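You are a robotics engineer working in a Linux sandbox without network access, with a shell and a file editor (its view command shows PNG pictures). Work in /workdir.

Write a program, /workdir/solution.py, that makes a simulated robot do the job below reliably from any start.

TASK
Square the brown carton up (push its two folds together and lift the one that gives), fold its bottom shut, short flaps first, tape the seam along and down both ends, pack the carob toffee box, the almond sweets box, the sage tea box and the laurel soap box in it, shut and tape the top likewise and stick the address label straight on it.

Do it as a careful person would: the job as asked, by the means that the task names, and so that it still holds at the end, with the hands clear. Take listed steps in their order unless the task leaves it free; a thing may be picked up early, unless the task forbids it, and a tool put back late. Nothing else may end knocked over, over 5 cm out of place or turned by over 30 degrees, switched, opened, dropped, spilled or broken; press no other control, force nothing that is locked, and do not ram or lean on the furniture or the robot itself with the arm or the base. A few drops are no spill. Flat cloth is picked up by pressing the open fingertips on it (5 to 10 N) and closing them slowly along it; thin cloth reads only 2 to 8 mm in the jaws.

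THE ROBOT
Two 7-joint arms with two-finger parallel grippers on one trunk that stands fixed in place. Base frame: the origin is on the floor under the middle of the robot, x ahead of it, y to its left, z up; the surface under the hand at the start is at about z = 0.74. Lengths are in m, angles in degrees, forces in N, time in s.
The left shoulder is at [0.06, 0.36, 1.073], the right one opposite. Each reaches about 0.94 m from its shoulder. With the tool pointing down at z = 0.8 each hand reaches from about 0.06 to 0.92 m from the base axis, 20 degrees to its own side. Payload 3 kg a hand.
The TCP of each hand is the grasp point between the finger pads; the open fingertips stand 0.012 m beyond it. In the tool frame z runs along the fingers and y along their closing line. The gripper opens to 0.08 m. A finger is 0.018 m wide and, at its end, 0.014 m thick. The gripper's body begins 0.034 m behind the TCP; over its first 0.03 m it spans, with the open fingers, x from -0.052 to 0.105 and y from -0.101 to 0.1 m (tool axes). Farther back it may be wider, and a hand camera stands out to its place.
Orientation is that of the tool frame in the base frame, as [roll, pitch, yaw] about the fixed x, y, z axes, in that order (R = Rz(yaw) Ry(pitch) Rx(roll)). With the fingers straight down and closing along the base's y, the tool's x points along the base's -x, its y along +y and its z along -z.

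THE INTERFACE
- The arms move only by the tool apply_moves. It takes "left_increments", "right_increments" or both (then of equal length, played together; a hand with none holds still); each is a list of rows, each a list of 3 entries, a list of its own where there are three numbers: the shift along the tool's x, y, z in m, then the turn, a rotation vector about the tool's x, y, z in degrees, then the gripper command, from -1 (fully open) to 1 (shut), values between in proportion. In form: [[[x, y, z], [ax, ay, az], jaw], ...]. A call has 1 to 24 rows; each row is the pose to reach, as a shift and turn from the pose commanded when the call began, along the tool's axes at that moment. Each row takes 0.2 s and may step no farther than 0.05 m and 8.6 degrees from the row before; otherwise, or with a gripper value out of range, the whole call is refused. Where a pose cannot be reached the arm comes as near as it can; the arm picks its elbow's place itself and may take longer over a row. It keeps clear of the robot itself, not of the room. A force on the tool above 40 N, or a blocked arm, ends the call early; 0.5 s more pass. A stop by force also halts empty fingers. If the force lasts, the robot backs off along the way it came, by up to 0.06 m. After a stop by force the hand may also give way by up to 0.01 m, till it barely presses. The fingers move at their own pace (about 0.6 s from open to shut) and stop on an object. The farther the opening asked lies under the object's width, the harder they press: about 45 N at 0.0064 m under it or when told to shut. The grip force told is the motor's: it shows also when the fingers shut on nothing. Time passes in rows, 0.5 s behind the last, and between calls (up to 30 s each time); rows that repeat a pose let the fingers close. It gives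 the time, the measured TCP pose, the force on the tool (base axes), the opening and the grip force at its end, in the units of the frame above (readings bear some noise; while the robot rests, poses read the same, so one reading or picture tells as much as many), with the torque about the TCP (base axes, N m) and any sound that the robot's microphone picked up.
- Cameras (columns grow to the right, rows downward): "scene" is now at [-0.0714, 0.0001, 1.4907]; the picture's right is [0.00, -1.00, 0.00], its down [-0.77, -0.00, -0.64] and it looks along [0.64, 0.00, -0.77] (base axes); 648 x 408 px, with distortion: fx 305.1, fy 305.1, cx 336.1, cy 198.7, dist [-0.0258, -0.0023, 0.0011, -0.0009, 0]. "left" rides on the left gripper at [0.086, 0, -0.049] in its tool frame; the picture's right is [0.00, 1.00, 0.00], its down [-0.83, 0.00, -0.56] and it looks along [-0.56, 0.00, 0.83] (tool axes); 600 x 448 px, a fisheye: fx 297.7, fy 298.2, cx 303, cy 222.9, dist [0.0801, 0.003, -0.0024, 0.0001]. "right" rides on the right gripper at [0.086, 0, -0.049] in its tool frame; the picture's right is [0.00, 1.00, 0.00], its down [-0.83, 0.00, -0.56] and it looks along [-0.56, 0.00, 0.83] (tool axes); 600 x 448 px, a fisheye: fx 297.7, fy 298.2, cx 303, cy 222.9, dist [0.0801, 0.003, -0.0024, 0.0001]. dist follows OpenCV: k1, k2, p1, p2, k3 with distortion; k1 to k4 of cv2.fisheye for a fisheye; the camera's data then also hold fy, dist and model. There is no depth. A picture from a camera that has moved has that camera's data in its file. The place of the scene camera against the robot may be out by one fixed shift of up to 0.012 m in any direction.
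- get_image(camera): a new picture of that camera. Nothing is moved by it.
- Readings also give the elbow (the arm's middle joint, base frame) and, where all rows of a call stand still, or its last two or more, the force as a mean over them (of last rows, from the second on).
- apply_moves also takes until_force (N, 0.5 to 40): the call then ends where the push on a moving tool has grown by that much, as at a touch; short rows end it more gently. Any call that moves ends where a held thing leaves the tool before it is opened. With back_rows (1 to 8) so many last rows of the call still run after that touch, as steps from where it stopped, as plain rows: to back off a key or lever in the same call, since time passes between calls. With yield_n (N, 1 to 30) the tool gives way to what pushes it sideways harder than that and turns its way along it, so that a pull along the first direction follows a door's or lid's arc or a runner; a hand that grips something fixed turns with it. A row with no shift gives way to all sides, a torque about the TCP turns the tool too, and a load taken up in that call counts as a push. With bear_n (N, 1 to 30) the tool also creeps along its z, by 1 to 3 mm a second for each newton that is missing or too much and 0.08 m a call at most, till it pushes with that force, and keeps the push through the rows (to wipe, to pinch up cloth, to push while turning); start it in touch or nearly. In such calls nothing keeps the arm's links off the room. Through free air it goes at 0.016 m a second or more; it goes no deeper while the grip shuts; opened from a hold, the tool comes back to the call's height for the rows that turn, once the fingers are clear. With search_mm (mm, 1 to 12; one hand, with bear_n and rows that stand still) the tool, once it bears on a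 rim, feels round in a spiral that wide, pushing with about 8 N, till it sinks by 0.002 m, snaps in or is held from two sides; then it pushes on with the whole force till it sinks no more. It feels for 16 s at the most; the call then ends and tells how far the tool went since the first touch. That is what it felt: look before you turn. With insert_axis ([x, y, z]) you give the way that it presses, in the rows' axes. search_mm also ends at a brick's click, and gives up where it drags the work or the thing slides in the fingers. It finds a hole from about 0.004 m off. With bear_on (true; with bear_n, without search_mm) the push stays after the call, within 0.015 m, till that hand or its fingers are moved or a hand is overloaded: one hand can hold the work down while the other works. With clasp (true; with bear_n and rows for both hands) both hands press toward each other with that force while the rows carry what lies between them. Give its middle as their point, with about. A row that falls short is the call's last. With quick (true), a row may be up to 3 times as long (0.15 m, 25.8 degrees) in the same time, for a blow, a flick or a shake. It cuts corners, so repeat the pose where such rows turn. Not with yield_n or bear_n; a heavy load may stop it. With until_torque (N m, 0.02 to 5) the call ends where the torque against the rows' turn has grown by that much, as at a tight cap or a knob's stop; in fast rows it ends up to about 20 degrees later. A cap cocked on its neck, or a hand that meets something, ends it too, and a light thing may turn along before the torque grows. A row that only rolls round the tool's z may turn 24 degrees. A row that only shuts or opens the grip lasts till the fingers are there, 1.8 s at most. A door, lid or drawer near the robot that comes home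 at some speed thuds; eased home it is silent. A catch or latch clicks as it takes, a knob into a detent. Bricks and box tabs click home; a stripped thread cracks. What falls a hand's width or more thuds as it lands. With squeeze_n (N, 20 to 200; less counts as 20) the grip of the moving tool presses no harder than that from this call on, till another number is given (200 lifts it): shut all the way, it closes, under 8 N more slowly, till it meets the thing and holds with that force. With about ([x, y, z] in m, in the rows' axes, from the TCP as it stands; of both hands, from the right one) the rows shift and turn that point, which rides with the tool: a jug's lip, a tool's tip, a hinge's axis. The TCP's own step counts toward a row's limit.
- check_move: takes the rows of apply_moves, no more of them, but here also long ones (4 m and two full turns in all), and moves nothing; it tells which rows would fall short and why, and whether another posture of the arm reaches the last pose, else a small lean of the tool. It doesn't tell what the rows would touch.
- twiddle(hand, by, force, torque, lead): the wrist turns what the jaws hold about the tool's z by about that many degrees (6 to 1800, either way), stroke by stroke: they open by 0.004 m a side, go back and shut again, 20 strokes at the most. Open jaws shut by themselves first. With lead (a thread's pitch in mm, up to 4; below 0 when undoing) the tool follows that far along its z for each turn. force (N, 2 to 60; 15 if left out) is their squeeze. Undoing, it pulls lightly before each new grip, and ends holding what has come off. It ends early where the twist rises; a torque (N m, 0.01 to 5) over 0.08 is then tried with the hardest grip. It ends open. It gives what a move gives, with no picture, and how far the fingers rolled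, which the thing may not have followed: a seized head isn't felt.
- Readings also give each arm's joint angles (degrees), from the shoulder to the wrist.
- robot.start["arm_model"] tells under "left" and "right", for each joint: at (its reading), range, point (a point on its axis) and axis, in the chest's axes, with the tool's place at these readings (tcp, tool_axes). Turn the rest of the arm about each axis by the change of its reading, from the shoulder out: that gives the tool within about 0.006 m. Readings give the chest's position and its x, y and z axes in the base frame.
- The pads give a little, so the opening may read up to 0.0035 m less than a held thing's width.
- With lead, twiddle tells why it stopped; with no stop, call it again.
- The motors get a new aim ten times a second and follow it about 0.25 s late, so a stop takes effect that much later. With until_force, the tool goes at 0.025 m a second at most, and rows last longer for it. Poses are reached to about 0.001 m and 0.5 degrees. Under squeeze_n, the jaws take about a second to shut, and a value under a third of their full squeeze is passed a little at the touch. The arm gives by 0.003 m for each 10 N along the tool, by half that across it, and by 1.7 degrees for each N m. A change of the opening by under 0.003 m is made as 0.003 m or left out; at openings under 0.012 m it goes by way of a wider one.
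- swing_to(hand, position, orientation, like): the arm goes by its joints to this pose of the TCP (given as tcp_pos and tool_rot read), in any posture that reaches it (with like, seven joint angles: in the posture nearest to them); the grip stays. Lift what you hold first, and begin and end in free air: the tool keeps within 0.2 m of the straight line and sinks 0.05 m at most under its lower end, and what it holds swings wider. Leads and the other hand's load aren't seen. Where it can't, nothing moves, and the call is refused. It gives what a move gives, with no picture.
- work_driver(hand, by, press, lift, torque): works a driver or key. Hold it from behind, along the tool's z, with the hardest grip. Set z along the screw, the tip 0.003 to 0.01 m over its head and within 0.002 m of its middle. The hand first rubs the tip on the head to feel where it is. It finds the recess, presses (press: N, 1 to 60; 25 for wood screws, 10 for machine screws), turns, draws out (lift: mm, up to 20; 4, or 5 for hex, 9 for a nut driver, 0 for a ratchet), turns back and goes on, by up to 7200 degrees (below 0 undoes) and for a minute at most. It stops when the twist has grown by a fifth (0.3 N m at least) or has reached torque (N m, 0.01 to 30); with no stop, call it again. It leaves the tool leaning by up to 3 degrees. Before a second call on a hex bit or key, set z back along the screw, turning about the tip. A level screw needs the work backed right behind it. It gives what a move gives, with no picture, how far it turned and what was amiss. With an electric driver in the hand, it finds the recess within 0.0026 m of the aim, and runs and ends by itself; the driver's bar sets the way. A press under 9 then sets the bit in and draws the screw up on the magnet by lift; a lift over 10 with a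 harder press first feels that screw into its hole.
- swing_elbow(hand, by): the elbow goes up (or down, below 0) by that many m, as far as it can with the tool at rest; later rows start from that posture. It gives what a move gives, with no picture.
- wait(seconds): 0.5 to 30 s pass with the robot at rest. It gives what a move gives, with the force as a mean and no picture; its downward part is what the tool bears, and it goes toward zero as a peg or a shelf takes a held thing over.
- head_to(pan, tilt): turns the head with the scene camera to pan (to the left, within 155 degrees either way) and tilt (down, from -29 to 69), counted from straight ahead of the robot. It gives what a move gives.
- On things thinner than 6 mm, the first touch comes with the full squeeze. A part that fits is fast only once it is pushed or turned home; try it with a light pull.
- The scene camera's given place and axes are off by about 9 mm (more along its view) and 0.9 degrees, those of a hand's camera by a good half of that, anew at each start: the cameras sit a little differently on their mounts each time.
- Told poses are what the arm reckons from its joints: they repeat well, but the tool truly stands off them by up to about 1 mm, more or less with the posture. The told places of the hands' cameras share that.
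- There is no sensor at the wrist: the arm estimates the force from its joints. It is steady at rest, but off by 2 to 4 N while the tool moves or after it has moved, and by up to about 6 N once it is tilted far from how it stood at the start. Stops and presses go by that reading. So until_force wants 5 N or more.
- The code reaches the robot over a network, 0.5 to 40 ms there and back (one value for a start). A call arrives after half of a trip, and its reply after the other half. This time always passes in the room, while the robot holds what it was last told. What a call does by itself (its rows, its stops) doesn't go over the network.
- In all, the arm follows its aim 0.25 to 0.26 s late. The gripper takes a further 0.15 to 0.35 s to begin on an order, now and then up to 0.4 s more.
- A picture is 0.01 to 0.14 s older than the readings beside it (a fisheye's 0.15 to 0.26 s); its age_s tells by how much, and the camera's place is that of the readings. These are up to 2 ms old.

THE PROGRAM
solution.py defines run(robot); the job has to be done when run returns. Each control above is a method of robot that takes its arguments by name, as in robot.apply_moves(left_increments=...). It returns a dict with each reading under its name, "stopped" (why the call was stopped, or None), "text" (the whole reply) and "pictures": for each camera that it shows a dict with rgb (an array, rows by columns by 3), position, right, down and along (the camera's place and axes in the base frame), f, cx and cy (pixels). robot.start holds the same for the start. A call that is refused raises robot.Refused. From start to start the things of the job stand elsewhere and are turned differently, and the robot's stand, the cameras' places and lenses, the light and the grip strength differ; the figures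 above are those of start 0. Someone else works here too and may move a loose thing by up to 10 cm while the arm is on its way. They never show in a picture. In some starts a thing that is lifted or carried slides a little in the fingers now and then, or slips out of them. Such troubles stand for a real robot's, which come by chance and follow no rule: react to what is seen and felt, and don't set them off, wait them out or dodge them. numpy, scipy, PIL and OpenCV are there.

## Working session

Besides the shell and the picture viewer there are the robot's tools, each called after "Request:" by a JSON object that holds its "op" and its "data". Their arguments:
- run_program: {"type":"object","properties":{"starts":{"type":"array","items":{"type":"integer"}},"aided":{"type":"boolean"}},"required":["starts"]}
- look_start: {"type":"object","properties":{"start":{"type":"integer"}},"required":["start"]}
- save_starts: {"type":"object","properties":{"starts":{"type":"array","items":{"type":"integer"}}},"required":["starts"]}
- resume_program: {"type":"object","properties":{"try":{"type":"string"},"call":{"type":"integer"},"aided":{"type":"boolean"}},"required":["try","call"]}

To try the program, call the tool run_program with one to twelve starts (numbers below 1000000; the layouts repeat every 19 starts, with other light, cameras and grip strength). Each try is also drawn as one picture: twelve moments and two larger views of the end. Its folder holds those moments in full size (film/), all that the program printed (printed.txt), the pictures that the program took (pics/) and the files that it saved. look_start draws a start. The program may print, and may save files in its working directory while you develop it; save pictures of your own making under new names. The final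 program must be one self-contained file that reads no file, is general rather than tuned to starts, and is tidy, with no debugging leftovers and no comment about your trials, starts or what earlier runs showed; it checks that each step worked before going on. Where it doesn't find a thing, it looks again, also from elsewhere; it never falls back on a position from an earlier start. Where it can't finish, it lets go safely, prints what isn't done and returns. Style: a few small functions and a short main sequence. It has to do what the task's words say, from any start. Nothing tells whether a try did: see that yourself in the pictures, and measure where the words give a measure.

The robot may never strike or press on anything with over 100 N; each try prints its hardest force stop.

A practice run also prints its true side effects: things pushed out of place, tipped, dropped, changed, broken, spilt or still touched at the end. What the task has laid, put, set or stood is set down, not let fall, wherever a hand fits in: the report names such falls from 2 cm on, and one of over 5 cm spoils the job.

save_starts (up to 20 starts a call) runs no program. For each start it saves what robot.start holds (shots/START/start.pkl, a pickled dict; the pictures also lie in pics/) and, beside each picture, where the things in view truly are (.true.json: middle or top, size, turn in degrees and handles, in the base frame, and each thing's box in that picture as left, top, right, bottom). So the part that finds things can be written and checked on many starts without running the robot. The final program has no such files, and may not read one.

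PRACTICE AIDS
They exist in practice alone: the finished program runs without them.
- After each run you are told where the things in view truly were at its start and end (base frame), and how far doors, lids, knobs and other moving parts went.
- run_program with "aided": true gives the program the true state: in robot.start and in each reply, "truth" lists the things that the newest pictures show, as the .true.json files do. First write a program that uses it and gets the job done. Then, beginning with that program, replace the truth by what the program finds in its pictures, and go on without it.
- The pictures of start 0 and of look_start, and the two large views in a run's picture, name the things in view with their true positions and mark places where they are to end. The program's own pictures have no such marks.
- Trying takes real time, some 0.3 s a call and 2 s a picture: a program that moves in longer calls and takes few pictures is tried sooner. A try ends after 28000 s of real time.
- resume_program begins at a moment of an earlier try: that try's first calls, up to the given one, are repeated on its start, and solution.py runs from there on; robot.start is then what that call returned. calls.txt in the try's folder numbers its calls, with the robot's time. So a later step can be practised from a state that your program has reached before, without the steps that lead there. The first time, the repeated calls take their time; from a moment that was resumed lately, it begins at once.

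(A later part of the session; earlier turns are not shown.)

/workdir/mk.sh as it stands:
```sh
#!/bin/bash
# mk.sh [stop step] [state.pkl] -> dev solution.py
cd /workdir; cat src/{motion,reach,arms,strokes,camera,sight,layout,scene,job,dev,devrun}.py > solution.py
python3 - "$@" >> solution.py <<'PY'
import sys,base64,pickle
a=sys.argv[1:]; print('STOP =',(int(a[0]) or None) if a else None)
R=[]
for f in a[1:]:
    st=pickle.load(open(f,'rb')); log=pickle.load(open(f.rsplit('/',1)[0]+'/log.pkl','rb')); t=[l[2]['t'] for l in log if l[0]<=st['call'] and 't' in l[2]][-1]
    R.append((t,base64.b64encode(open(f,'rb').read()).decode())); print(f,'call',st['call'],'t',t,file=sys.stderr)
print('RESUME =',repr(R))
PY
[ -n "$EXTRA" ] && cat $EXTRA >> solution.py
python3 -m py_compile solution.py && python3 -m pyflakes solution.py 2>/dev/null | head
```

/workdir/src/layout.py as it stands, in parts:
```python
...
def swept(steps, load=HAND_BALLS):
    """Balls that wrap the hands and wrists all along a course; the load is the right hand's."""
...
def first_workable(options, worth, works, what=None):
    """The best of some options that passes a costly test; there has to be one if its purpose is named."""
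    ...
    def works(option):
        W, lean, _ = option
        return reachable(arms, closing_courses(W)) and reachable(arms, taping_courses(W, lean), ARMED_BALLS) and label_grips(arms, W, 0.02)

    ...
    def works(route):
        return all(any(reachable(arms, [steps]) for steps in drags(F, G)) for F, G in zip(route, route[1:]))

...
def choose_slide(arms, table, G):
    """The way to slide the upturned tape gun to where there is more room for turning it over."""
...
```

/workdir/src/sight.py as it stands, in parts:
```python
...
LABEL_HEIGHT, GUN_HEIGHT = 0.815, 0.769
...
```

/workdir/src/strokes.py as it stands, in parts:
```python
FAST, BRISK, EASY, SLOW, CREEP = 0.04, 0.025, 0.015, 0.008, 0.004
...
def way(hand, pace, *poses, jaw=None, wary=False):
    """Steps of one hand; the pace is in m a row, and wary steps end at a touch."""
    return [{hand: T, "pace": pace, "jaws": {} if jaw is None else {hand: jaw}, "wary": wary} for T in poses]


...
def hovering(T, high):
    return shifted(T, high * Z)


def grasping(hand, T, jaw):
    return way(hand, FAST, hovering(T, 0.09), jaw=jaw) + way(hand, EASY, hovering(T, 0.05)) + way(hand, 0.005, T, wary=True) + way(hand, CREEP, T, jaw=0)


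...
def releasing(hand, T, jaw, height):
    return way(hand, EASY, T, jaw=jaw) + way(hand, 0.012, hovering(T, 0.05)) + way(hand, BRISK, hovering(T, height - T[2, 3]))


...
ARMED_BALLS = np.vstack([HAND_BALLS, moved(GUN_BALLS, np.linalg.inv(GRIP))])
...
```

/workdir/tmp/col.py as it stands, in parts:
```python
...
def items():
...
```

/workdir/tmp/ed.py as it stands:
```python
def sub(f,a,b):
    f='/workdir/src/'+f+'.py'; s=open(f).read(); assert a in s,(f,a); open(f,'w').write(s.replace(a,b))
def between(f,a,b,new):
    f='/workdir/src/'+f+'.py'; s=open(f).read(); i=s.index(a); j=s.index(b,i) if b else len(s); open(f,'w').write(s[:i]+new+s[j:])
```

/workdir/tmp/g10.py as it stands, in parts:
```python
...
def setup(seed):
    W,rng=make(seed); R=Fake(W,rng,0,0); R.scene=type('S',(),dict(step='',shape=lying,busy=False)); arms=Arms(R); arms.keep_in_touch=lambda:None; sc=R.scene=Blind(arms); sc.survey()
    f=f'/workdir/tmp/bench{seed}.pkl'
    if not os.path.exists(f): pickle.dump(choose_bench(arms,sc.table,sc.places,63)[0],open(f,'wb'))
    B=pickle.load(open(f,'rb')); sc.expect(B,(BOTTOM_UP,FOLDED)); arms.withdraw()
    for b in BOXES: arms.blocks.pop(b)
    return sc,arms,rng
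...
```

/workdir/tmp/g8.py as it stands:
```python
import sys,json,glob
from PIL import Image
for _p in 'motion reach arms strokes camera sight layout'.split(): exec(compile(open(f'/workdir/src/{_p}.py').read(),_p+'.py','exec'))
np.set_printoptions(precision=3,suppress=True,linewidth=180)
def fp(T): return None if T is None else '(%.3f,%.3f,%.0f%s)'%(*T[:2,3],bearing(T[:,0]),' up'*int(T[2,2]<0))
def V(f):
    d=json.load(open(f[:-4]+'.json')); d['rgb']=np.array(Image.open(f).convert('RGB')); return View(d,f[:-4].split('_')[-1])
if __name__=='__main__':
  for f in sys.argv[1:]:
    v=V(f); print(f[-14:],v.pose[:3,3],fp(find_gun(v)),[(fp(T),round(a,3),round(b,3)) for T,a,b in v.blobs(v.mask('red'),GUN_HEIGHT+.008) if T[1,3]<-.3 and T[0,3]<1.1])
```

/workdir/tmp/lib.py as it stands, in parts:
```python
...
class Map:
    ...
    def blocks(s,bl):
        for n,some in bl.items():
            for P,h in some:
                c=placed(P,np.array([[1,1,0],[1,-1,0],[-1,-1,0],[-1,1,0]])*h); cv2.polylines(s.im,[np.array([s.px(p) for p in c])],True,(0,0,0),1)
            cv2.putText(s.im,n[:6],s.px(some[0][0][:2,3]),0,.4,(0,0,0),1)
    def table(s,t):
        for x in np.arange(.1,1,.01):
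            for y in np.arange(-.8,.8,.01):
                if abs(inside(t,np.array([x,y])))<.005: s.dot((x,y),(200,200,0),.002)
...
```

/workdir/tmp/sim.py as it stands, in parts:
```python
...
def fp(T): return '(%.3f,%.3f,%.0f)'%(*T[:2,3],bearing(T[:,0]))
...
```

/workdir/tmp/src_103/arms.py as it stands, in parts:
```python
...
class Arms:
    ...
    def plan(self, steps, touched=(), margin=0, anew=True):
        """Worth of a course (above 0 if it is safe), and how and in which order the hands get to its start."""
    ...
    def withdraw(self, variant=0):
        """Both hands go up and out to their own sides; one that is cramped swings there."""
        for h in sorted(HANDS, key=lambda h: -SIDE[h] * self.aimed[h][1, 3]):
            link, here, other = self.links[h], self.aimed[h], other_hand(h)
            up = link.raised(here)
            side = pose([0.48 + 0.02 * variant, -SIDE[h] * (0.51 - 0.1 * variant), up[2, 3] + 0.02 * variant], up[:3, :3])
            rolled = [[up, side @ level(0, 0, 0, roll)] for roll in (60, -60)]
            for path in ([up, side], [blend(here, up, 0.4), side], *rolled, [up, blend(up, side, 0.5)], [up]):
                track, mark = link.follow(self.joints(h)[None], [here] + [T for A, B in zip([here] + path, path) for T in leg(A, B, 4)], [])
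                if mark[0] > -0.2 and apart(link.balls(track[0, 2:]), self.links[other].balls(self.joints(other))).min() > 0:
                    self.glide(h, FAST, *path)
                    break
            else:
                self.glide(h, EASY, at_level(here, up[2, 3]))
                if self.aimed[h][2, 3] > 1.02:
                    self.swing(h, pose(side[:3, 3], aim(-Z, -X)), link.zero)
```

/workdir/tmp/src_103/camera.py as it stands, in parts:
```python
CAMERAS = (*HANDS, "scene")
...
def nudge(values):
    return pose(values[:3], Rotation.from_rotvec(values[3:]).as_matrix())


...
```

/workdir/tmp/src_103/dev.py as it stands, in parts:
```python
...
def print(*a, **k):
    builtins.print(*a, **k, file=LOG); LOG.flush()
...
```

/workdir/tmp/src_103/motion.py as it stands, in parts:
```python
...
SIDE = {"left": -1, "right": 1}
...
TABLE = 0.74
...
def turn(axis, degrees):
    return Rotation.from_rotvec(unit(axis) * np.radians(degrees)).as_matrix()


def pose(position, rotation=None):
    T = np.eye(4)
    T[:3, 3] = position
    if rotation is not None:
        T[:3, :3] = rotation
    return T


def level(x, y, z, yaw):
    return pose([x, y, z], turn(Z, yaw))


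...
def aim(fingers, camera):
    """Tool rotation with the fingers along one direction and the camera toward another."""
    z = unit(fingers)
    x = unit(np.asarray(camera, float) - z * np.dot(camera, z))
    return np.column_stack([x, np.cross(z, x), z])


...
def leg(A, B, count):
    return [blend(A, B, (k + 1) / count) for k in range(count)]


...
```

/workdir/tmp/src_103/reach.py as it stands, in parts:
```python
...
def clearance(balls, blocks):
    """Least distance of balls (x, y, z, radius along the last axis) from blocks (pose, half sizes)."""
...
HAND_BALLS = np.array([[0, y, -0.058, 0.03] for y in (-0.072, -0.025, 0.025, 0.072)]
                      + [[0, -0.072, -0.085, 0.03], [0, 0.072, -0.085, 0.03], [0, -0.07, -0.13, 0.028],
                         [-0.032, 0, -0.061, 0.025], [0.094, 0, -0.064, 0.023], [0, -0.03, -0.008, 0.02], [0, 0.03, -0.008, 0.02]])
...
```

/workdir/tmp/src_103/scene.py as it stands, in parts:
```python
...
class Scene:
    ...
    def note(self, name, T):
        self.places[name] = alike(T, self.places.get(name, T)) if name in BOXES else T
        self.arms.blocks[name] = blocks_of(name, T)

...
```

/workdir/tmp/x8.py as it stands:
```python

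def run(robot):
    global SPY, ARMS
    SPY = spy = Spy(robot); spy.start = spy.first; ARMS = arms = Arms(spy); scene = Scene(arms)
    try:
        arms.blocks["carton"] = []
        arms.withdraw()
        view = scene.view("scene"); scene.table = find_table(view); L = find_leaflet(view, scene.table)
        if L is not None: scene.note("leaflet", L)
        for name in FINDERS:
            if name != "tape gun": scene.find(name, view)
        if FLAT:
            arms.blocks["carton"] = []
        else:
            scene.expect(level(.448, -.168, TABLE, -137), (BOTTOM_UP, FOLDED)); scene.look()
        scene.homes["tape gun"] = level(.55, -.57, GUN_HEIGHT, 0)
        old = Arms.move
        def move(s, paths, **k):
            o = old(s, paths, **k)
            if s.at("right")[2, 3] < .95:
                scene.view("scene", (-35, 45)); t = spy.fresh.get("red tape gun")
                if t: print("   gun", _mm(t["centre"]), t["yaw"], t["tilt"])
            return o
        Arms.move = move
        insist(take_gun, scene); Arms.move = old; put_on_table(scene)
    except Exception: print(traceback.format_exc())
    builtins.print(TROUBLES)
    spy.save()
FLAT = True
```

```bash
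cd /workdir && export OMP_NUM_THREADS=1; cat > tmp/e.py <<'E'
exec(open('tmp/ed.py').read())
between('strokes','def sliding(G, goal, side):','def on_nose','''SLIDING_GRIPS = [pose([along, -0.017, -0.005], turn(Y, tilt) @ aim(Z, side * X)) for along, tilt in ((-0.05, 0), (-0.12, 0), (-0.12, 30), (-0.1, -30)) for side in (1, -1)]


def sliding(G, goal, grip):
    """The right hand takes the upturned tape gun by its handle and slides it over the table."""
    track = [F @ grip for F in [G, *leg(G, goal, 4)]]
    return (way("right", FAST, hovering(track[0], 0.22), jaw=0.06) + grasping("right", track[0], 0.06)
            + way("right", SLOW, *(hovering(T, 0.002) for T in track)) + releasing("right", track[-1], 0.06, 1.0))


''')
between('layout','''    options = [(level(x, y, GUN_HEIGHT, yaw) @ pose([0, 0, 0], turn(X, 180)), side)''','def choose_remedy','''    def works(option):
        return arms.plan(sliding(G, *option), ["tape gun"], -0.1)[0] > 0

    goals = [level(x, y, GUN_HEIGHT, yaw) @ pose([0, 0, 0], turn(X, 180)) for x in (0.45, 0.55, 0.65) for y in (-0.75, -0.65, -0.55) for yaw in range(0, 211, 35)]
    grips = [grip for grip in SLIDING_GRIPS if works((G, grip))]
    goal, grip = first_workable(list(product(goals, grips[:2])), worth, works, "turn the tape gun over")
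    return partial(sliding, goal=goal, grip=grip)


''')
E
python3 tmp/e.py; grep -n "def grasping" -B12 -A22 src/strokes.py
cat > tmp/g12.py <<'E'
import sys
sys.argv=['x','0','0']
exec(open('/workdir/tmp/g10.py').read().split("if __name__=='__main__':\n  for")[0])
for seed,(x,y,yaw) in [(14,(.541,-.497,-61)),(2,(0.341,-0.458,25)),(4,(0.346,-0.425,18)),(10,(0.351,-0.468,-14)),(11,(0.486,-0.423,-5)),(13,(0.590,-0.324,17)),(17,(0.731,-0.869,-174)),(17,(0.570,-0.432,-10))]:
    sc,arms,rng=setup(seed)
    if seed==14: arms.blocks['carton']=[]; sc.note('leaflet',level(.597,-.177,TABLE,-13))
    U=level(x,y,GUN_HEIGHT,yaw)@pose([0,0,0],turn(X,180)); sc.note('tape gun',U)
    P(seed,fp(U),['%.2f'%arms.plan(sliding(U,U,g),['tape gun'],-.1)[0] for g in SLIDING_GRIPS],{n:'%.3f'%max(clearance(swept(sliding(U,U,g)),b) for g in SLIDING_GRIPS) for n,b in arms.blocks.items()})
    try: r=choose_slide(arms,sc.table,U); P('   ',fp(r.keywords['goal']))
    except Failed: P('   FAIL')
E
python3 tmp/g12.py
```

```text
19-
20-
21-def leaning(C, point, out, tilt, edge=0):
22-    """Fingertips at a point of a frame, the wrist leaning toward the camera's side."""
23-    R = aim(-Z * np.cos(np.radians(tilt)) - out * np.sin(np.radians(tilt)), out)
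24-    return C @ tool_at(point, R, (edge, 0, TIP))
25-
26-
27-def hovering(T, high):
28-    return shifted(T, high * Z)
29-
30-
31:def grasping(hand, T, jaw):
32-    return way(hand, FAST, hovering(T, 0.09), jaw=jaw) + way(hand, EASY, hovering(T, 0.05)) + way(hand, 0.005, T, wary=True) + way(hand, CREEP, T, jaw=0)
33-
34-
35-def box_grips(B):
36-    return [B @ pose(0.001 * Z, aim(-Z, sign * X)) for sign in (1, -1)]
37-
38-
39-def nudging(hand, B, size, side, distance, yaw, lean):
40-    """The shut fingertips go down beside a box and push it away from that side."""
41-    def tips(s, back=0):
42-        return leaning(B @ level(0, 0, 0, 90 * side), [s - size[side % 2] / 2 - TIP, 0, -0.012], turn(Z, yaw)[:, 0], -lean) @ pose(-back * Z)
43-
44-    return (way(hand, FAST, tips(-0.016, 0.11), jaw=0) + way(hand, EASY, tips(-0.016, 0.04)) + way(hand, 0.005, tips(-0.016), wary=True)
45-            + way(hand, SLOW, tips(distance), tips(distance - 0.016)) + way(hand, EASY, tips(distance - 0.016, 0.11)))
46-
47-
48-def lifting(hand, T, height):
49-    return way(hand, 0.01, hovering(T, 0.04)) + way(hand, BRISK, hovering(T, height - T[2, 3]))
50-
51-
52-def lowering(hand, T, height):
53-    return way(hand, BRISK, hovering(T, height - T[2, 3]), hovering(T, 0.04)) + way(hand, CREEP, T)
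14 (0.541,-0.497,-61) ['-0.52', '-0.52', '3.42', '3.44', '3.64', '3.17', '-1.20', '-1.20'] {'leaflet': '0.020', 'label': '0.386', 'tape gun': '-0.002', 'carton': '1.000'}
    (0.650,-0.550,35)
2 (0.341,-0.458,25) ['-5.31', '-5.32', '-48.17', '-48.19', '-98.57', '-99.02', '3.12', '3.19'] {'leaflet': '0.459', 'label': '0.537', 'tape gun': '-0.002', 'carton': '0.214'}
    (0.550,-0.650,70)
4 (0.346,-0.425,18) ['-13.53', '-17.06', '-147.48', '-140.58', '-72.11', '-72.13', '3.17', '3.12'] {'leaflet': '0.466', 'label': '0.530', 'tape gun': '-0.002', 'carton': '0.182'}
    (0.550,-0.650,70)
10 (0.351,-0.468,-14) ['2.18', '2.21', '-118.00', '-117.61', '-62.49', '-62.44', '3.35', '3.34'] {'leaflet': '0.536', 'label': '0.463', 'tape gun': '-0.002', 'carton': '0.149'}
    (0.550,-0.650,70)
11 (0.486,-0.423,-5) ['-0.64', '-0.64', '3.28', '3.30', '-30.77', '-31.51', '-1.26', '-1.26'] {'leaflet': '0.336', 'label': '0.324', 'tape gun': '-0.002', 'carton': '0.031'}
    (0.550,-0.650,70)
13 (0.590,-0.324,17) ['-0.02', '-0.02', '-1.55', '-1.55', '-1.02', '-1.02', '-0.48', '-0.48'] {'leaflet': '0.290', 'label': '0.398', 'tape gun': '-0.002', 'carton': '-0.002'}
   FAIL
17 (0.731,-0.869,-174) ['-55.00', '-61.59', '-83.30', '-85.89', '-127.05', '-132.74', '-36.66', '-41.65'] {'leaflet': '0.293', 'label': '0.688', 'tape gun': '-0.002', 'carton': '0.566'}
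   FAIL
17 (0.570,-0.432,-10) ['-1.11', '-1.24', '-2.83', '-2.83', '-4.51', '-4.51', '-0.88', '-1.46'] {'leaflet': '0.243', 'label': '0.203', 'tape gun': '-0.002', 'carton': '-0.003'}
   FAIL
```

```bash
cd /workdir && export OMP_NUM_THREADS=1; cat > tmp/e.py <<'E'
exec(open('tmp/ed.py').read())
between('strokes','SLIDING_GRIPS = ','def sliding','''SLIDING_GRIPS = [pose([along, -0.017, -0.005], turn(Y, tilt) @ aim(Z, side * X))
                 for along, tilt, side in ((-0.05, 0, 1), (-0.05, 0, -1), (-0.12, 0, 1), (-0.12, 0, -1), (-0.12, 30, 1), (-0.08, -22, -1))]


''')
E
python3 tmp/e.py; python3 tmp/g12.py | cut -c1-100;  EXTRA=tmp/x8.py ./mk.sh 0
```

```text
14 (0.541,-0.497,-61) ['-0.52', '-0.52', '3.42', '3.44', '3.64', '-0.82'] {'leaflet': '0.020', 'labe
    (0.650,-0.550,35)
2 (0.341,-0.458,25) ['-5.31', '-5.32', '-48.17', '-48.19', '-98.57', '3.11'] {'leaflet': '0.438', 'l
    (0.550,-0.650,70)
4 (0.346,-0.425,18) ['-13.53', '-17.06', '-147.48', '-140.58', '-72.11', '3.06'] {'leaflet': '0.440'
    (0.550,-0.650,70)
10 (0.351,-0.468,-14) ['2.18', '2.21', '-118.00', '-117.61', '-62.49', '3.30'] {'leaflet': '0.513', 
    (0.550,-0.650,70)
11 (0.486,-0.423,-5) ['-0.64', '-0.64', '3.28', '3.30', '-30.77', '-0.92'] {'leaflet': '0.308', 'lab
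    (0.550,-0.650,70)
13 (0.590,-0.324,17) ['-0.02', '-0.02', '-1.55', '-1.55', '-1.02', '-0.20'] {'leaflet': '0.266', 'la
   FAIL
17 (0.731,-0.869,-174) ['-55.00', '-61.59', '-83.30', '-85.89', '-127.05', '-44.38'] {'leaflet': '0.
   FAIL
17 (0.570,-0.432,-10) ['-1.11', '-1.24', '-2.83', '-2.83', '-4.51', '-1.21'] {'leaflet': '0.223', 'l
   FAIL
```

Request:
{"op": "resume_program", "data": {"try": "104_start90", "call": 118, "aided": true}}

```text
start 90: the program ran to its end; ended at 313 s after 87 calls; force stops 1, the hardest at 40 N; side effects: none; picture: runs/108_start90/film.png
truly, at the start (base frame, m): brown carton middle [0.35, -0.18, 0.742], turned -91.0 degrees; carob toffee box middle [0.302, -0.003, 0.756], turned 175.0 degrees; brown carton inside top [0.31, -0.179, 0.818], turned -91.0 degrees; almond sweets box middle [0.3, 0.11, 0.758], turned 141.0 degrees; sage tea box middle [0.419, -0.008, 0.76], turned -133.0 degrees; laurel soap box middle [0.436, 0.149, 0.755], turned -95.0 degrees; address label middle [0.547, 0.09, 0.815], turned -108.0 degrees; label feeder middle [0.571, 0.083, 0.777], turned -108.0 degrees; brown carton back top flap middle [0.432, -0.33, 0.751], turned to 0.0 degrees (shut 90.0, open 0.0); leaflet middle [0.674, -0.242, 0.873], turned -102.0 degrees; brown carton back wall middle [0.349, -0.33, 0.751], turned to 178.0 degrees (shut 90.0, open 0.0); brown carton front top flap middle [0.434, -0.18, 0.742], turned to 0.0 degrees (shut 90.0, open 0.0); brown carton left top flap middle [0.43, -0.155, 0.748], turned to 0.0 degrees (shut 90.0, open 0.0); brown carton back bottom flap middle [0.265, -0.329, 0.751], turned to 0.0 degrees (shut 90.0, open 0.0); brown carton left wall middle [0.35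, -0.155, 0.748], turned to 2.0 degrees (shut 90.0, open 0.0); red tape gun middle [0.472, -0.646, 0.769], turned 10.0 degrees
truly, at the end (base frame, m): brown carton middle [0.35, -0.18, 0.742], turned -91.0 degrees; carob toffee box middle [0.302, -0.003, 0.756], turned 175.0 degrees; brown carton inside top [0.31, -0.179, 0.818], turned -91.0 degrees; almond sweets box middle [0.3, 0.11, 0.758], turned 141.0 degrees; sage tea box middle [0.419, -0.008, 0.76], turned -133.0 degrees; laurel soap box middle [0.436, 0.149, 0.755], turned -95.0 degrees; address label middle [0.547, 0.09, 0.815], turned -108.0 degrees
truly, parts that move: brown carton back top flap turns from 90 (shut) to 0 (open) degrees: 0 at the start, 0 to 0 on the way, 0 at the end; brown carton back wall turns from 90 (shut) to 0 (open) degrees: 178 at the start, 178 to 178 on the way, 178 at the end; brown carton front top flap turns from 90 (shut) to 0 (open) degrees: 0 at the start, 0 to 0 on the way, 0 at the end; brown carton left top flap turns from 90 (shut) to 0 (open) degrees: 0 at the start, 0 to 0 on the way, 0 at the end; brown carton back bottom flap turns from 90 (shut) to 0 (open) degrees: 0 at the start, 0 to 0 on the way, 0 at the end; brown carton left wall turns from 90 (shut) to 0 (open) degrees: 2 at the start, 2 to 2 on the way, 2 at the end; brown carton front bottom flap turns from 90 (shut) to 0 (open) degrees: 0 at the start, 0 to 0 on the way, 0 at the end
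['the arms find no way to their next place', 'a move was stopped (stopped in row 3 (right hand): the force', 'the arms find no way to their next place', 'there is no room to turn the tape gun over', 'there is no room to turn the tape gun over', 'there is no room to turn the tape gun over', 'there is no room to turn the tape gun over']
```

```bash
cd /workdir && grep -v "pic \|wait\|head_" runs/108_start90/log.txt | sed 's/ b[bt][0-9-].*lw[0-9.]*//; s/ b[bt][0-9-][0-9. bw-]*//' | cut -c1-260 | sed -n 9,75p
```

```text
  note laurel (0.443,0.152,83) err[7 3] -2.5
  note tape g (0.541,-0.496,-61) err[-5 26] 3.7
#8 161s apply L[0.480 0.510 1.160] F[0.9 -1.6 0.3] w80
#9 162s apply R[0.480 -0.510 1.138] F[-0.5 -2.8 -0.5] w80
  WITHDRAW [] []
#10 174s apply R[0.499 -0.383 0.995] F[0.0 -1.2 0.3] w60
  ready 0 / 1 3.31 l0r0 0s
  note tape g (0.556,-0.513,-64) err[6 5] 1.1
  NOT POISED []
#13 177s apply R[0.479 -0.510 1.137] F[0.3 1.0 -0.5] w60
#14 178s apply L[0.480 0.509 1.160] F[2.3 -0.2 -0.6] w80
  WITHDRAW ['-0.82 r2l0'] []
#15 179s apply L[0.500 0.409 1.181] F[1.9 0.8 -0.7] w80
#16 181s apply R[0.500 -0.410 1.157] F[-1.1 -1.1 -0.7] w60
  WITHDRAW ['-0.82 r2l0', '-0.77 r2l0'] []
#17 182s apply L[0.521 0.310 1.220] F[2.4 -0.8 0.1] w80
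#18 183s apply R[0.520 -0.310 1.197] F[0.5 -1.0 -0.5] w60 
  WITHDRAW ['-0.82 r2l0', '-0.77 r2l0', '-0.72 r2l0'] []
#19 185s apply L[0.540 0.210 1.281] F[1.5 -1.5 -1.5] w80 
#20 186s apply R[0.540 -0.209 1.256] F[-0.1 -1.4 -0.9] w60 
  WITHDRAW ['-0.82 r2l0', '-0.77 r2l0', '-0.72 r2l0', '-0.67 r2l0'] []
  FAILED the arms find no way to their next place insist:1605 take_gun:1941 right_gun:1926 approach:1549 ready:373 ['-0.82 r2l0', '-0.77 r2l0', '-0.72 r2l0', '-0.67 r2l0'] []
the arms find no way to their next place
#21 187s apply L[0.540 0.210 1.281] F[1.6 -1.0 1.2] w80 
#22 188s apply R[0.540 -0.210 1.256] F[-0.4 -1.2 -1.5] w60 
#24 192s apply R[0.479 -0.510 1.257] F[0.7 2.1 -0.4] w60 
#25 194s apply L[0.480 0.510 1.281] F[1.3 -1.4 -1.0] w80 
  WITHDRAW ['-0.82 r2l0', '-0.77 r2l0', '-0.72 r2l0', '-0.67 r2l0'] []
  LET GO done
#26 195s apply L[0.480 0.510 1.281] F[2.0 -1.7 -1.2] w80 
#27 196s apply R[0.479 -0.510 1.256] F[-0.9 0.2 -0.4] w60 
  WITHDRAW ['-0.82 r2l0', '-0.77 r2l0', '-0.72 r2l0', '-0.67 r2l0'] []
#28 208s apply R[0.550 -0.460 0.995] F[-1.6 -0.2 -1.0] w60
  ready 0 / 1 3.04 l0r0 0s
  note tape g (0.565,-0.514,-61) err[8 -3] 0.4
#31 210s apply R[0.554 -0.463 0.864] F[0.0 -0.5 0.2] w60
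   gun [556 -511 767] -61.0 176
#35 214s apply R[0.554 -0.462 0.829] F[-0.9 0.0 0.2] w60 stopped in row 3 (right hand): the force on the tool passed its limit at 40 N (the readings are from after the stop); the commande
   gun [558 -510 767] -61.0 175
  FAILED a move was stopped (stopped in row 3 (right hand): the force on the tool passed its limit at 40 N (the readings are from after the stop); the commande run:2194 insist:1605 take_gun:1941 right_gun:1929 play:318 ['3.11 r0l0'] []
a move was stopped (stopped in row 3 (right hand): the force on the tool passed its limit at 40 N (the readings are from after the stop); the commanded pose is now the measured one)
#37 215s apply L[0.480 0.510 1.281] F[-0.6 -1.5 1.0] w80
   gun [559 -510 768] -61.0 174
#39 218s apply R[0.555 -0.463 0.939] F[0.7 0.5 -1.3] w60
   gun [557 -510 767] -61.0 176
#42 221s apply R[0.480 -0.509 1.137] F[0.6 0.3 -0.7] w60
#43 222s apply L[0.480 0.510 1.281] F[0.3 -1.4 -1.2] w80
  WITHDRAW ['3.11 r0l0'] []
  LET GO done
  note tape g (0.554,-0.484,-59) err[-6 23] 3.4
#47 226s apply L[0.480 0.510 1.281] F[0.5 -1.6 -1.3] w80
#48 226s apply R[0.480 -0.509 1.137] F[0.7 0.3 -1.1] w60
  WITHDRAW ['3.11 r0l0'] []
#49 237s apply R[0.506 -0.371 0.994] F[0.2 -0.7 -0.3] w60
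  ready 0 / 1 3.18 l0r0 0s
  note tape g (0.565,-0.499,-62) err[1 5] 0.0
  NOT POISED []
#52 241s apply R[0.480 -0.510 1.138] F[-0.9 0.4 0.1] w60
#53 242s apply L[0.480 0.510 1.281] F[1.8 -0.2 -0.5] w80
  WITHDRAW ['-0.81 r2l0'] []
#54 243s apply L[0.499 0.409 1.301] F[2.8 -1.6 -0.3] w80
#55 244s apply R[0.500 -0.409 1.158] F[-0.6 -1.4 -0.4] w60
  WITHDRAW ['-0.81 r2l0', '-0.76 r2l0'] []
#56 246s apply L[0.520 0.310 1.341] F[1.6 -0.9 -0.6] w80
#57 247s apply R[0.520 -0.309 1.196] F[-0.2 -1.9 0.4] w60 
  WITHDRAW ['-0.81 r2l0', '-0.76 r2l0', '-0.71 r2l0'] []
#58 249s apply L[0.539 0.210 1.401] F[-1.5 1.1 -0.5] w80 
```

View /workdir/runs/108_start90/film.png

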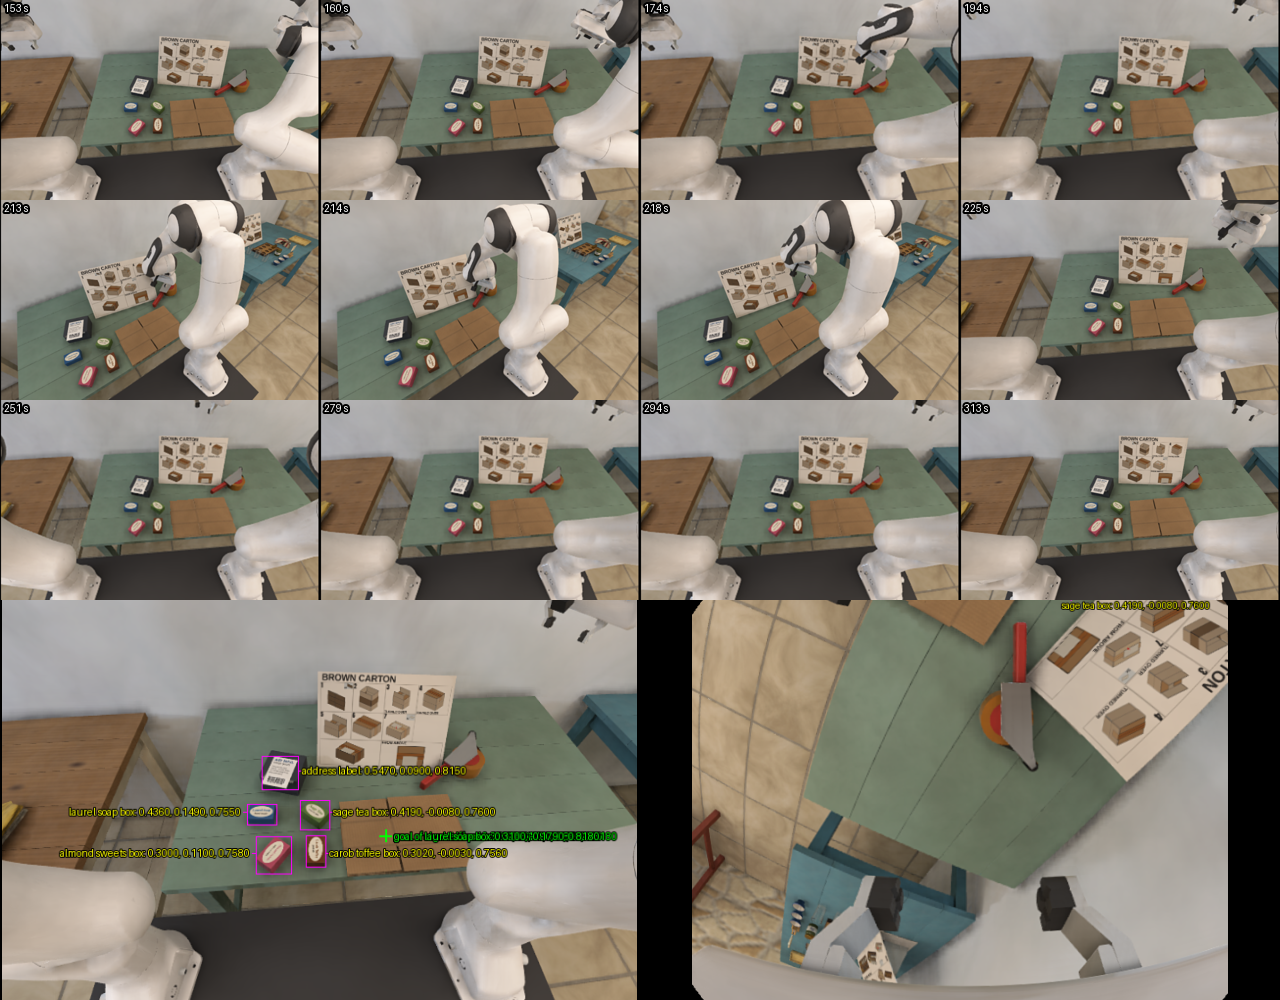

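```bash
cd /workdir && export OMP_NUM_THREADS=1; grep "note leafle" runs/104_start90/log.txt; grep mounts runs/104_start90/log.txt; cat > tmp/e.py <<'E'
exec(open('tmp/ed.py').read())
sub('arms','''            side = pose([0.48 + 0.02 * variant, -SIDE[h] * (0.51 - 0.1 * variant), up[2, 3] + 0.02 * variant], up[:3, :3])''',
'''            side = pose([0.48 + 0.02 * variant, -SIDE[h] * (0.51 - 0.1 * variant), min(up[2, 3], 1.26) + 0.02 * variant], up[:3, :3])''')
E
python3 tmp/e.py; python3 - <<'E'
exec(open('/workdir/tmp/g8.py').read().split("if __name__")[0])
for b in (HAND_BALLS,ARMED_BALLS): print(1.02+(np.linalg.norm(b[:, :2], axis=1) + b[:, 3]).max())
E
```

```text
  note leafle (0.590,-0.215,-13) 
  note leafle (0.577,-0.220,-12) 
  mounts [-5 -4 -5][ 0.4 -0.1 -0.3] [-3 -1 -9][ 0.3 -0.3  0.2] [1 2 -0][-0.3  0.2 -0. ]
1.137
1.2029418493860524
```

```bash
cd /workdir && export OMP_NUM_THREADS=1; python3 - <<'E'
s=open('tmp/x8.py').read()
s=s.replace('if L is not None: scene.note("leaflet", L)','scene.note("leaflet", level(.577, -.220, TABLE, -12))\n        scene.mounts = dict(zip(CAMERAS, [nudge(np.r_[np.array(a) / 1000, np.radians(b)]) for a, b in (([-5,-4,-5],[.4,-.1,-.3]),([-3,-1,-9],[.3,-.3,.2]),([1,2,0],[-.3,.2,0]))]))')
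open('tmp/x9.py','w').write(s)
E
EXTRA=tmp/x9.py ./mk.sh 0
```

```text
(no output)
```

Request:
{"op": "resume_program", "data": {"try": "104_start90", "call": 118, "aided": true}}

```text
start 90: the program ran to its end; ended at 276 s after 62 calls; force stops 0; side effects: none; picture: runs/109_start90/film.png
truly, at the start (base frame, m): brown carton middle [0.35, -0.18, 0.742], turned -91.0 degrees; carob toffee box middle [0.302, -0.003, 0.756], turned 175.0 degrees; brown carton inside top [0.31, -0.179, 0.818], turned -91.0 degrees; almond sweets box middle [0.3, 0.11, 0.758], turned 141.0 degrees; sage tea box middle [0.419, -0.008, 0.76], turned -133.0 degrees; laurel soap box middle [0.436, 0.149, 0.755], turned -95.0 degrees; address label middle [0.547, 0.09, 0.815], turned -108.0 degrees; label feeder middle [0.571, 0.083, 0.777], turned -108.0 degrees; brown carton back top flap middle [0.432, -0.33, 0.751], turned to 0.0 degrees (shut 90.0, open 0.0); leaflet middle [0.674, -0.242, 0.873], turned -102.0 degrees; brown carton back wall middle [0.349, -0.33, 0.751], turned to 178.0 degrees (shut 90.0, open 0.0); brown carton front top flap middle [0.434, -0.18, 0.742], turned to 0.0 degrees (shut 90.0, open 0.0); brown carton left top flap middle [0.43, -0.155, 0.748], turned to 0.0 degrees (shut 90.0, open 0.0); brown carton back bottom flap middle [0.265, -0.329, 0.751], turned to 0.0 degrees (shut 90.0, open 0.0); brown carton left wall middle [0.35, -0.155, 0.748], turned to 2.0 degrees (shut 90.0, open 0.0); red tape gun middle [0.472, -0.646, 0.769], turned 10.0 degrees
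truly, at the end (base frame, m): brown carton middle [0.35, -0.18, 0.742], turned -91.0 degrees; carob toffee box middle [0.302, -0.003, 0.756], turned 175.0 degrees; brown carton inside top [0.31, -0.179, 0.818], turned -91.0 degrees; almond sweets box middle [0.3, 0.11, 0.758], turned 141.0 degrees; sage tea box middle [0.419, -0.008, 0.76], turned -133.0 degrees; laurel soap box middle [0.436, 0.149, 0.755], turned -95.0 degrees; address label middle [0.547, 0.09, 0.815], turned -108.0 degrees
truly, parts that move: brown carton back top flap turns from 90 (shut) to 0 (open) degrees: 0 at the start, 0 to 0 on the way, 0 at the end; brown carton back wall turns from 90 (shut) to 0 (open) degrees: 178 at the start, 178 to 178 on the way, 178 at the end; brown carton front top flap turns from 90 (shut) to 0 (open) degrees: 0 at the start, 0 to 0 on the way, 0 at the end; brown carton left top flap turns from 90 (shut) to 0 (open) degrees: 0 at the start, 0 to 0 on the way, 0 at the end; brown carton back bottom flap turns from 90 (shut) to 0 (open) degrees: 0 at the start, 0 to 0 on the way, 0 at the end; brown carton left wall turns from 90 (shut) to 0 (open) degrees: 2 at the start, 2 to 2 on the way, 2 at the end; brown carton front bottom flap turns from 90 (shut) to 0 (open) degrees: 0 at the start, 0 to 0 on the way, 0 at the end
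['the arms find no way to their next place', 'there is no room to turn the tape gun over', 'there is no room to turn the tape gun over', 'there is no room to turn the tape gun over', 'there is no room to turn the tape gun over', 'there is no room to turn the tape gun over', 'there is no room to turn the tape gun over']
```

```bash
cd /workdir && grep -n "^def ease" -A12 src/layout.py; grep -n "^def nudges" -A36 src/layout.py; grep -n "GUN_BALLS =" -B8 -A16 src/strokes.py; grep -n "^def releasing" -A6 src/strokes.py
```

```text
209:def ease(arms, hand, B):
210-    """By how much a place is neither too near a hand's shoulder nor too far from it."""
211-    return 0.205 - abs(np.hypot(*(B[:2, 3] - arms.links[hand].points[1, :2])) - 0.575)
212-
213-
214-def handy(arms, B):
215-    return [hand for hand in HANDS if ease(arms, hand, B) > 0]
216-
217-
218-def leeway(name, B, needed, bench):
219-    """How far a box stands from the room that is needed, and a hand that takes it from the open carton."""
220-    carton = block_around(bench, panels(at_level(bench, ON_BOTTOM), 90, (-50, 0, -50, 0), 90))
221-    return min(clearance(needed, blocks_of(name, B)), grip_room([carton], B))
248:def nudges(arms, name, B, push):
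249-    """The courses of a push, for the hands whose wrists it suits."""
250-    courses = {hand: nudging(hand, B, BOXES[name], *push) for hand in HANDS}
251-    return [steps for hand, steps in courses.items() if ease(arms, hand, steps[0][hand] @ pose(-0.1 * Z)) > 0]
252-
253-
254-def choose_nudge(arms, table, name, B):
255-    """The push, if there is one, that frees a box that stands too near something or out of easy reach."""
256-    others = blocks_without(arms, name)
257-    body = crust([[(CORNERS[:, [0, 2, 1]] - [0.5, 0.5, 1]) * BOXES[name]]]) * [1, 1, 1, 0]
258-
259-    @cache
260-    def gain(side, distance):
261-        end = B @ pose(distance * turn(Z, 90 * side)[:, 0])
262-        passing = min(clearance(moved(body, F), others) for F in leg(B, end, 4))
263-        return min(0.012, freedom(arms, name, end)) + 2 * min(0.004, passing) + min(0.07, inside(table, end[:2, 3])) - 0.05 * distance
264-
265-    def worth(push):
266-        room = clearance(swept(nudging("right", B, BOXES[name], *push), SHUT_BALLS), others)
267-        return gain(*push[:2]) + 3 * min(0.008, room) + 0.1 * min(0.03, room) - 1e-4 * abs(push[3]) - 1e-3 * (push[2] % 180 > 0)
268-
269-    pushes = product(range(4), (0.03, 0.055, 0.08, 0.11), range(0, 360, 30), (0, 30, -20))
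270-    pushes = [push for push in pushes if gain(*push[:2]) > gain(0, 0) and nudges(arms, name, B, push)]
271-    return first_workable(pushes, worth, lambda push: any(arms.plan(steps, ("carton", *BOXES))[0] > 0 for steps in nudges(arms, name, B, push)))
272-
273-
274-def choose_aside(arms, table, C, B, wanted):
275-    """Where the open carton leaves the hand room to take a box that has fallen next to it."""
276-    (place, half), others = arms.blocks["carton"][0], blocks_without(arms, "carton")
277-    body = crust([panels(pose(ON_BOTTOM * Z), 90, lower=90)])
278-
279-    def worth(W):
280-        passing = min(room_for(body, F, others) for F in leg(C, W, 3))
281-        room = grip_room([(W @ np.linalg.inv(C) @ place, half)], B)
282-        return min(wanted, room) + 2 * min(0.005, passing) + min(0, footing(table, W, 0.2, 0.15)) - 0.05 * gap(C, W)[0]
283-
284-    options = [shifted(C, r * turn(Z, a)[:, 0]) for r in (0.04, 0.07, 0.1, 0.13) for a in range(0, 360, 20)]
194-    hold = [leaning(C, [0, n, h], -Y, 0) for n, h in ((-0.045, 0.12), (-0.045, 0.05), (-0.045, -0.004), (-0.057, 0.05))]
195-    return (way("right", FAST, right[0], jaw=0.012) + way("left", FAST, hold[0], jaw=0.08) + way("left", EASY, *hold[1:3]) + way("right", EASY, *right[1:9])
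196-            + way("left", EASY, hold[3], left[0]) + way("right", EASY, right[9]) + way("left", EASY, *left[1:10], jaw=0.012)
197-            + joined(way("left", EASY, left[10]), way("right", EASY, right[10])))
198-
199-
200-ROLLER = np.array([0.142, -0.049, 0])
201-GRIP = pose([-0.024, -0.017, 0.004], aim(turn(Y, -6) @ -Z, -X))
202:GUN_BALLS = np.array([[x, -0.017, 0, 0.022] for x in (-0.135, -0.09)]
203-                     + [[x, y, 0, 0.031] for x, y in ((0.01, 0.009), (0.064, 0.009), (0.037, 0.036), (0.037, -0.018), (0.095, -0.02), (0.128, -0.036))])
204-ARMED_BALLS = np.vstack([HAND_BALLS, moved(GUN_BALLS, np.linalg.inv(GRIP))])
205-
206-
207-def taking_gun(G):
208-    """The right hand looks at the tape gun from above, then takes its handle with a fingertip up against the roll, which braces the grip."""
209-    above, behind, braced = (G @ pose(shift) @ GRIP for shift in ([0.06, 0, 0.17], -0.011 * X, 0.004 * X))
210-    return (way("right", FAST, above, jaw=0.06) + grasping("right", behind, 0.06)[:3] + way("right", 0.002, braced, jaw=0.03)
211-            + way("right", CREEP, braced, jaw=0) + lifting("right", braced, 0.97))
212-
213-
214-def toppling(G, side):
215-    """The right fingers push over the tape gun that stands on its edge."""
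216-    def tips(out, height):
217-        return at_level(pose(placed(G, [0.037, 0, side * out]), aim(-Z, -G[:3, 0])), TABLE + TIP + height)
218-
56:def releasing(hand, T, jaw, height):
57-    return way(hand, EASY, T, jaw=jaw) + way(hand, 0.012, hovering(T, 0.05)) + way(hand, BRISK, hovering(T, height - T[2, 3]))
58-
59-
60-def dragging(hand, F, G, askew=0):
61-    """Fingertips press on the flat carton and take it from one pose to another."""
62-    middle = placed(F, 0.075 * X)
```

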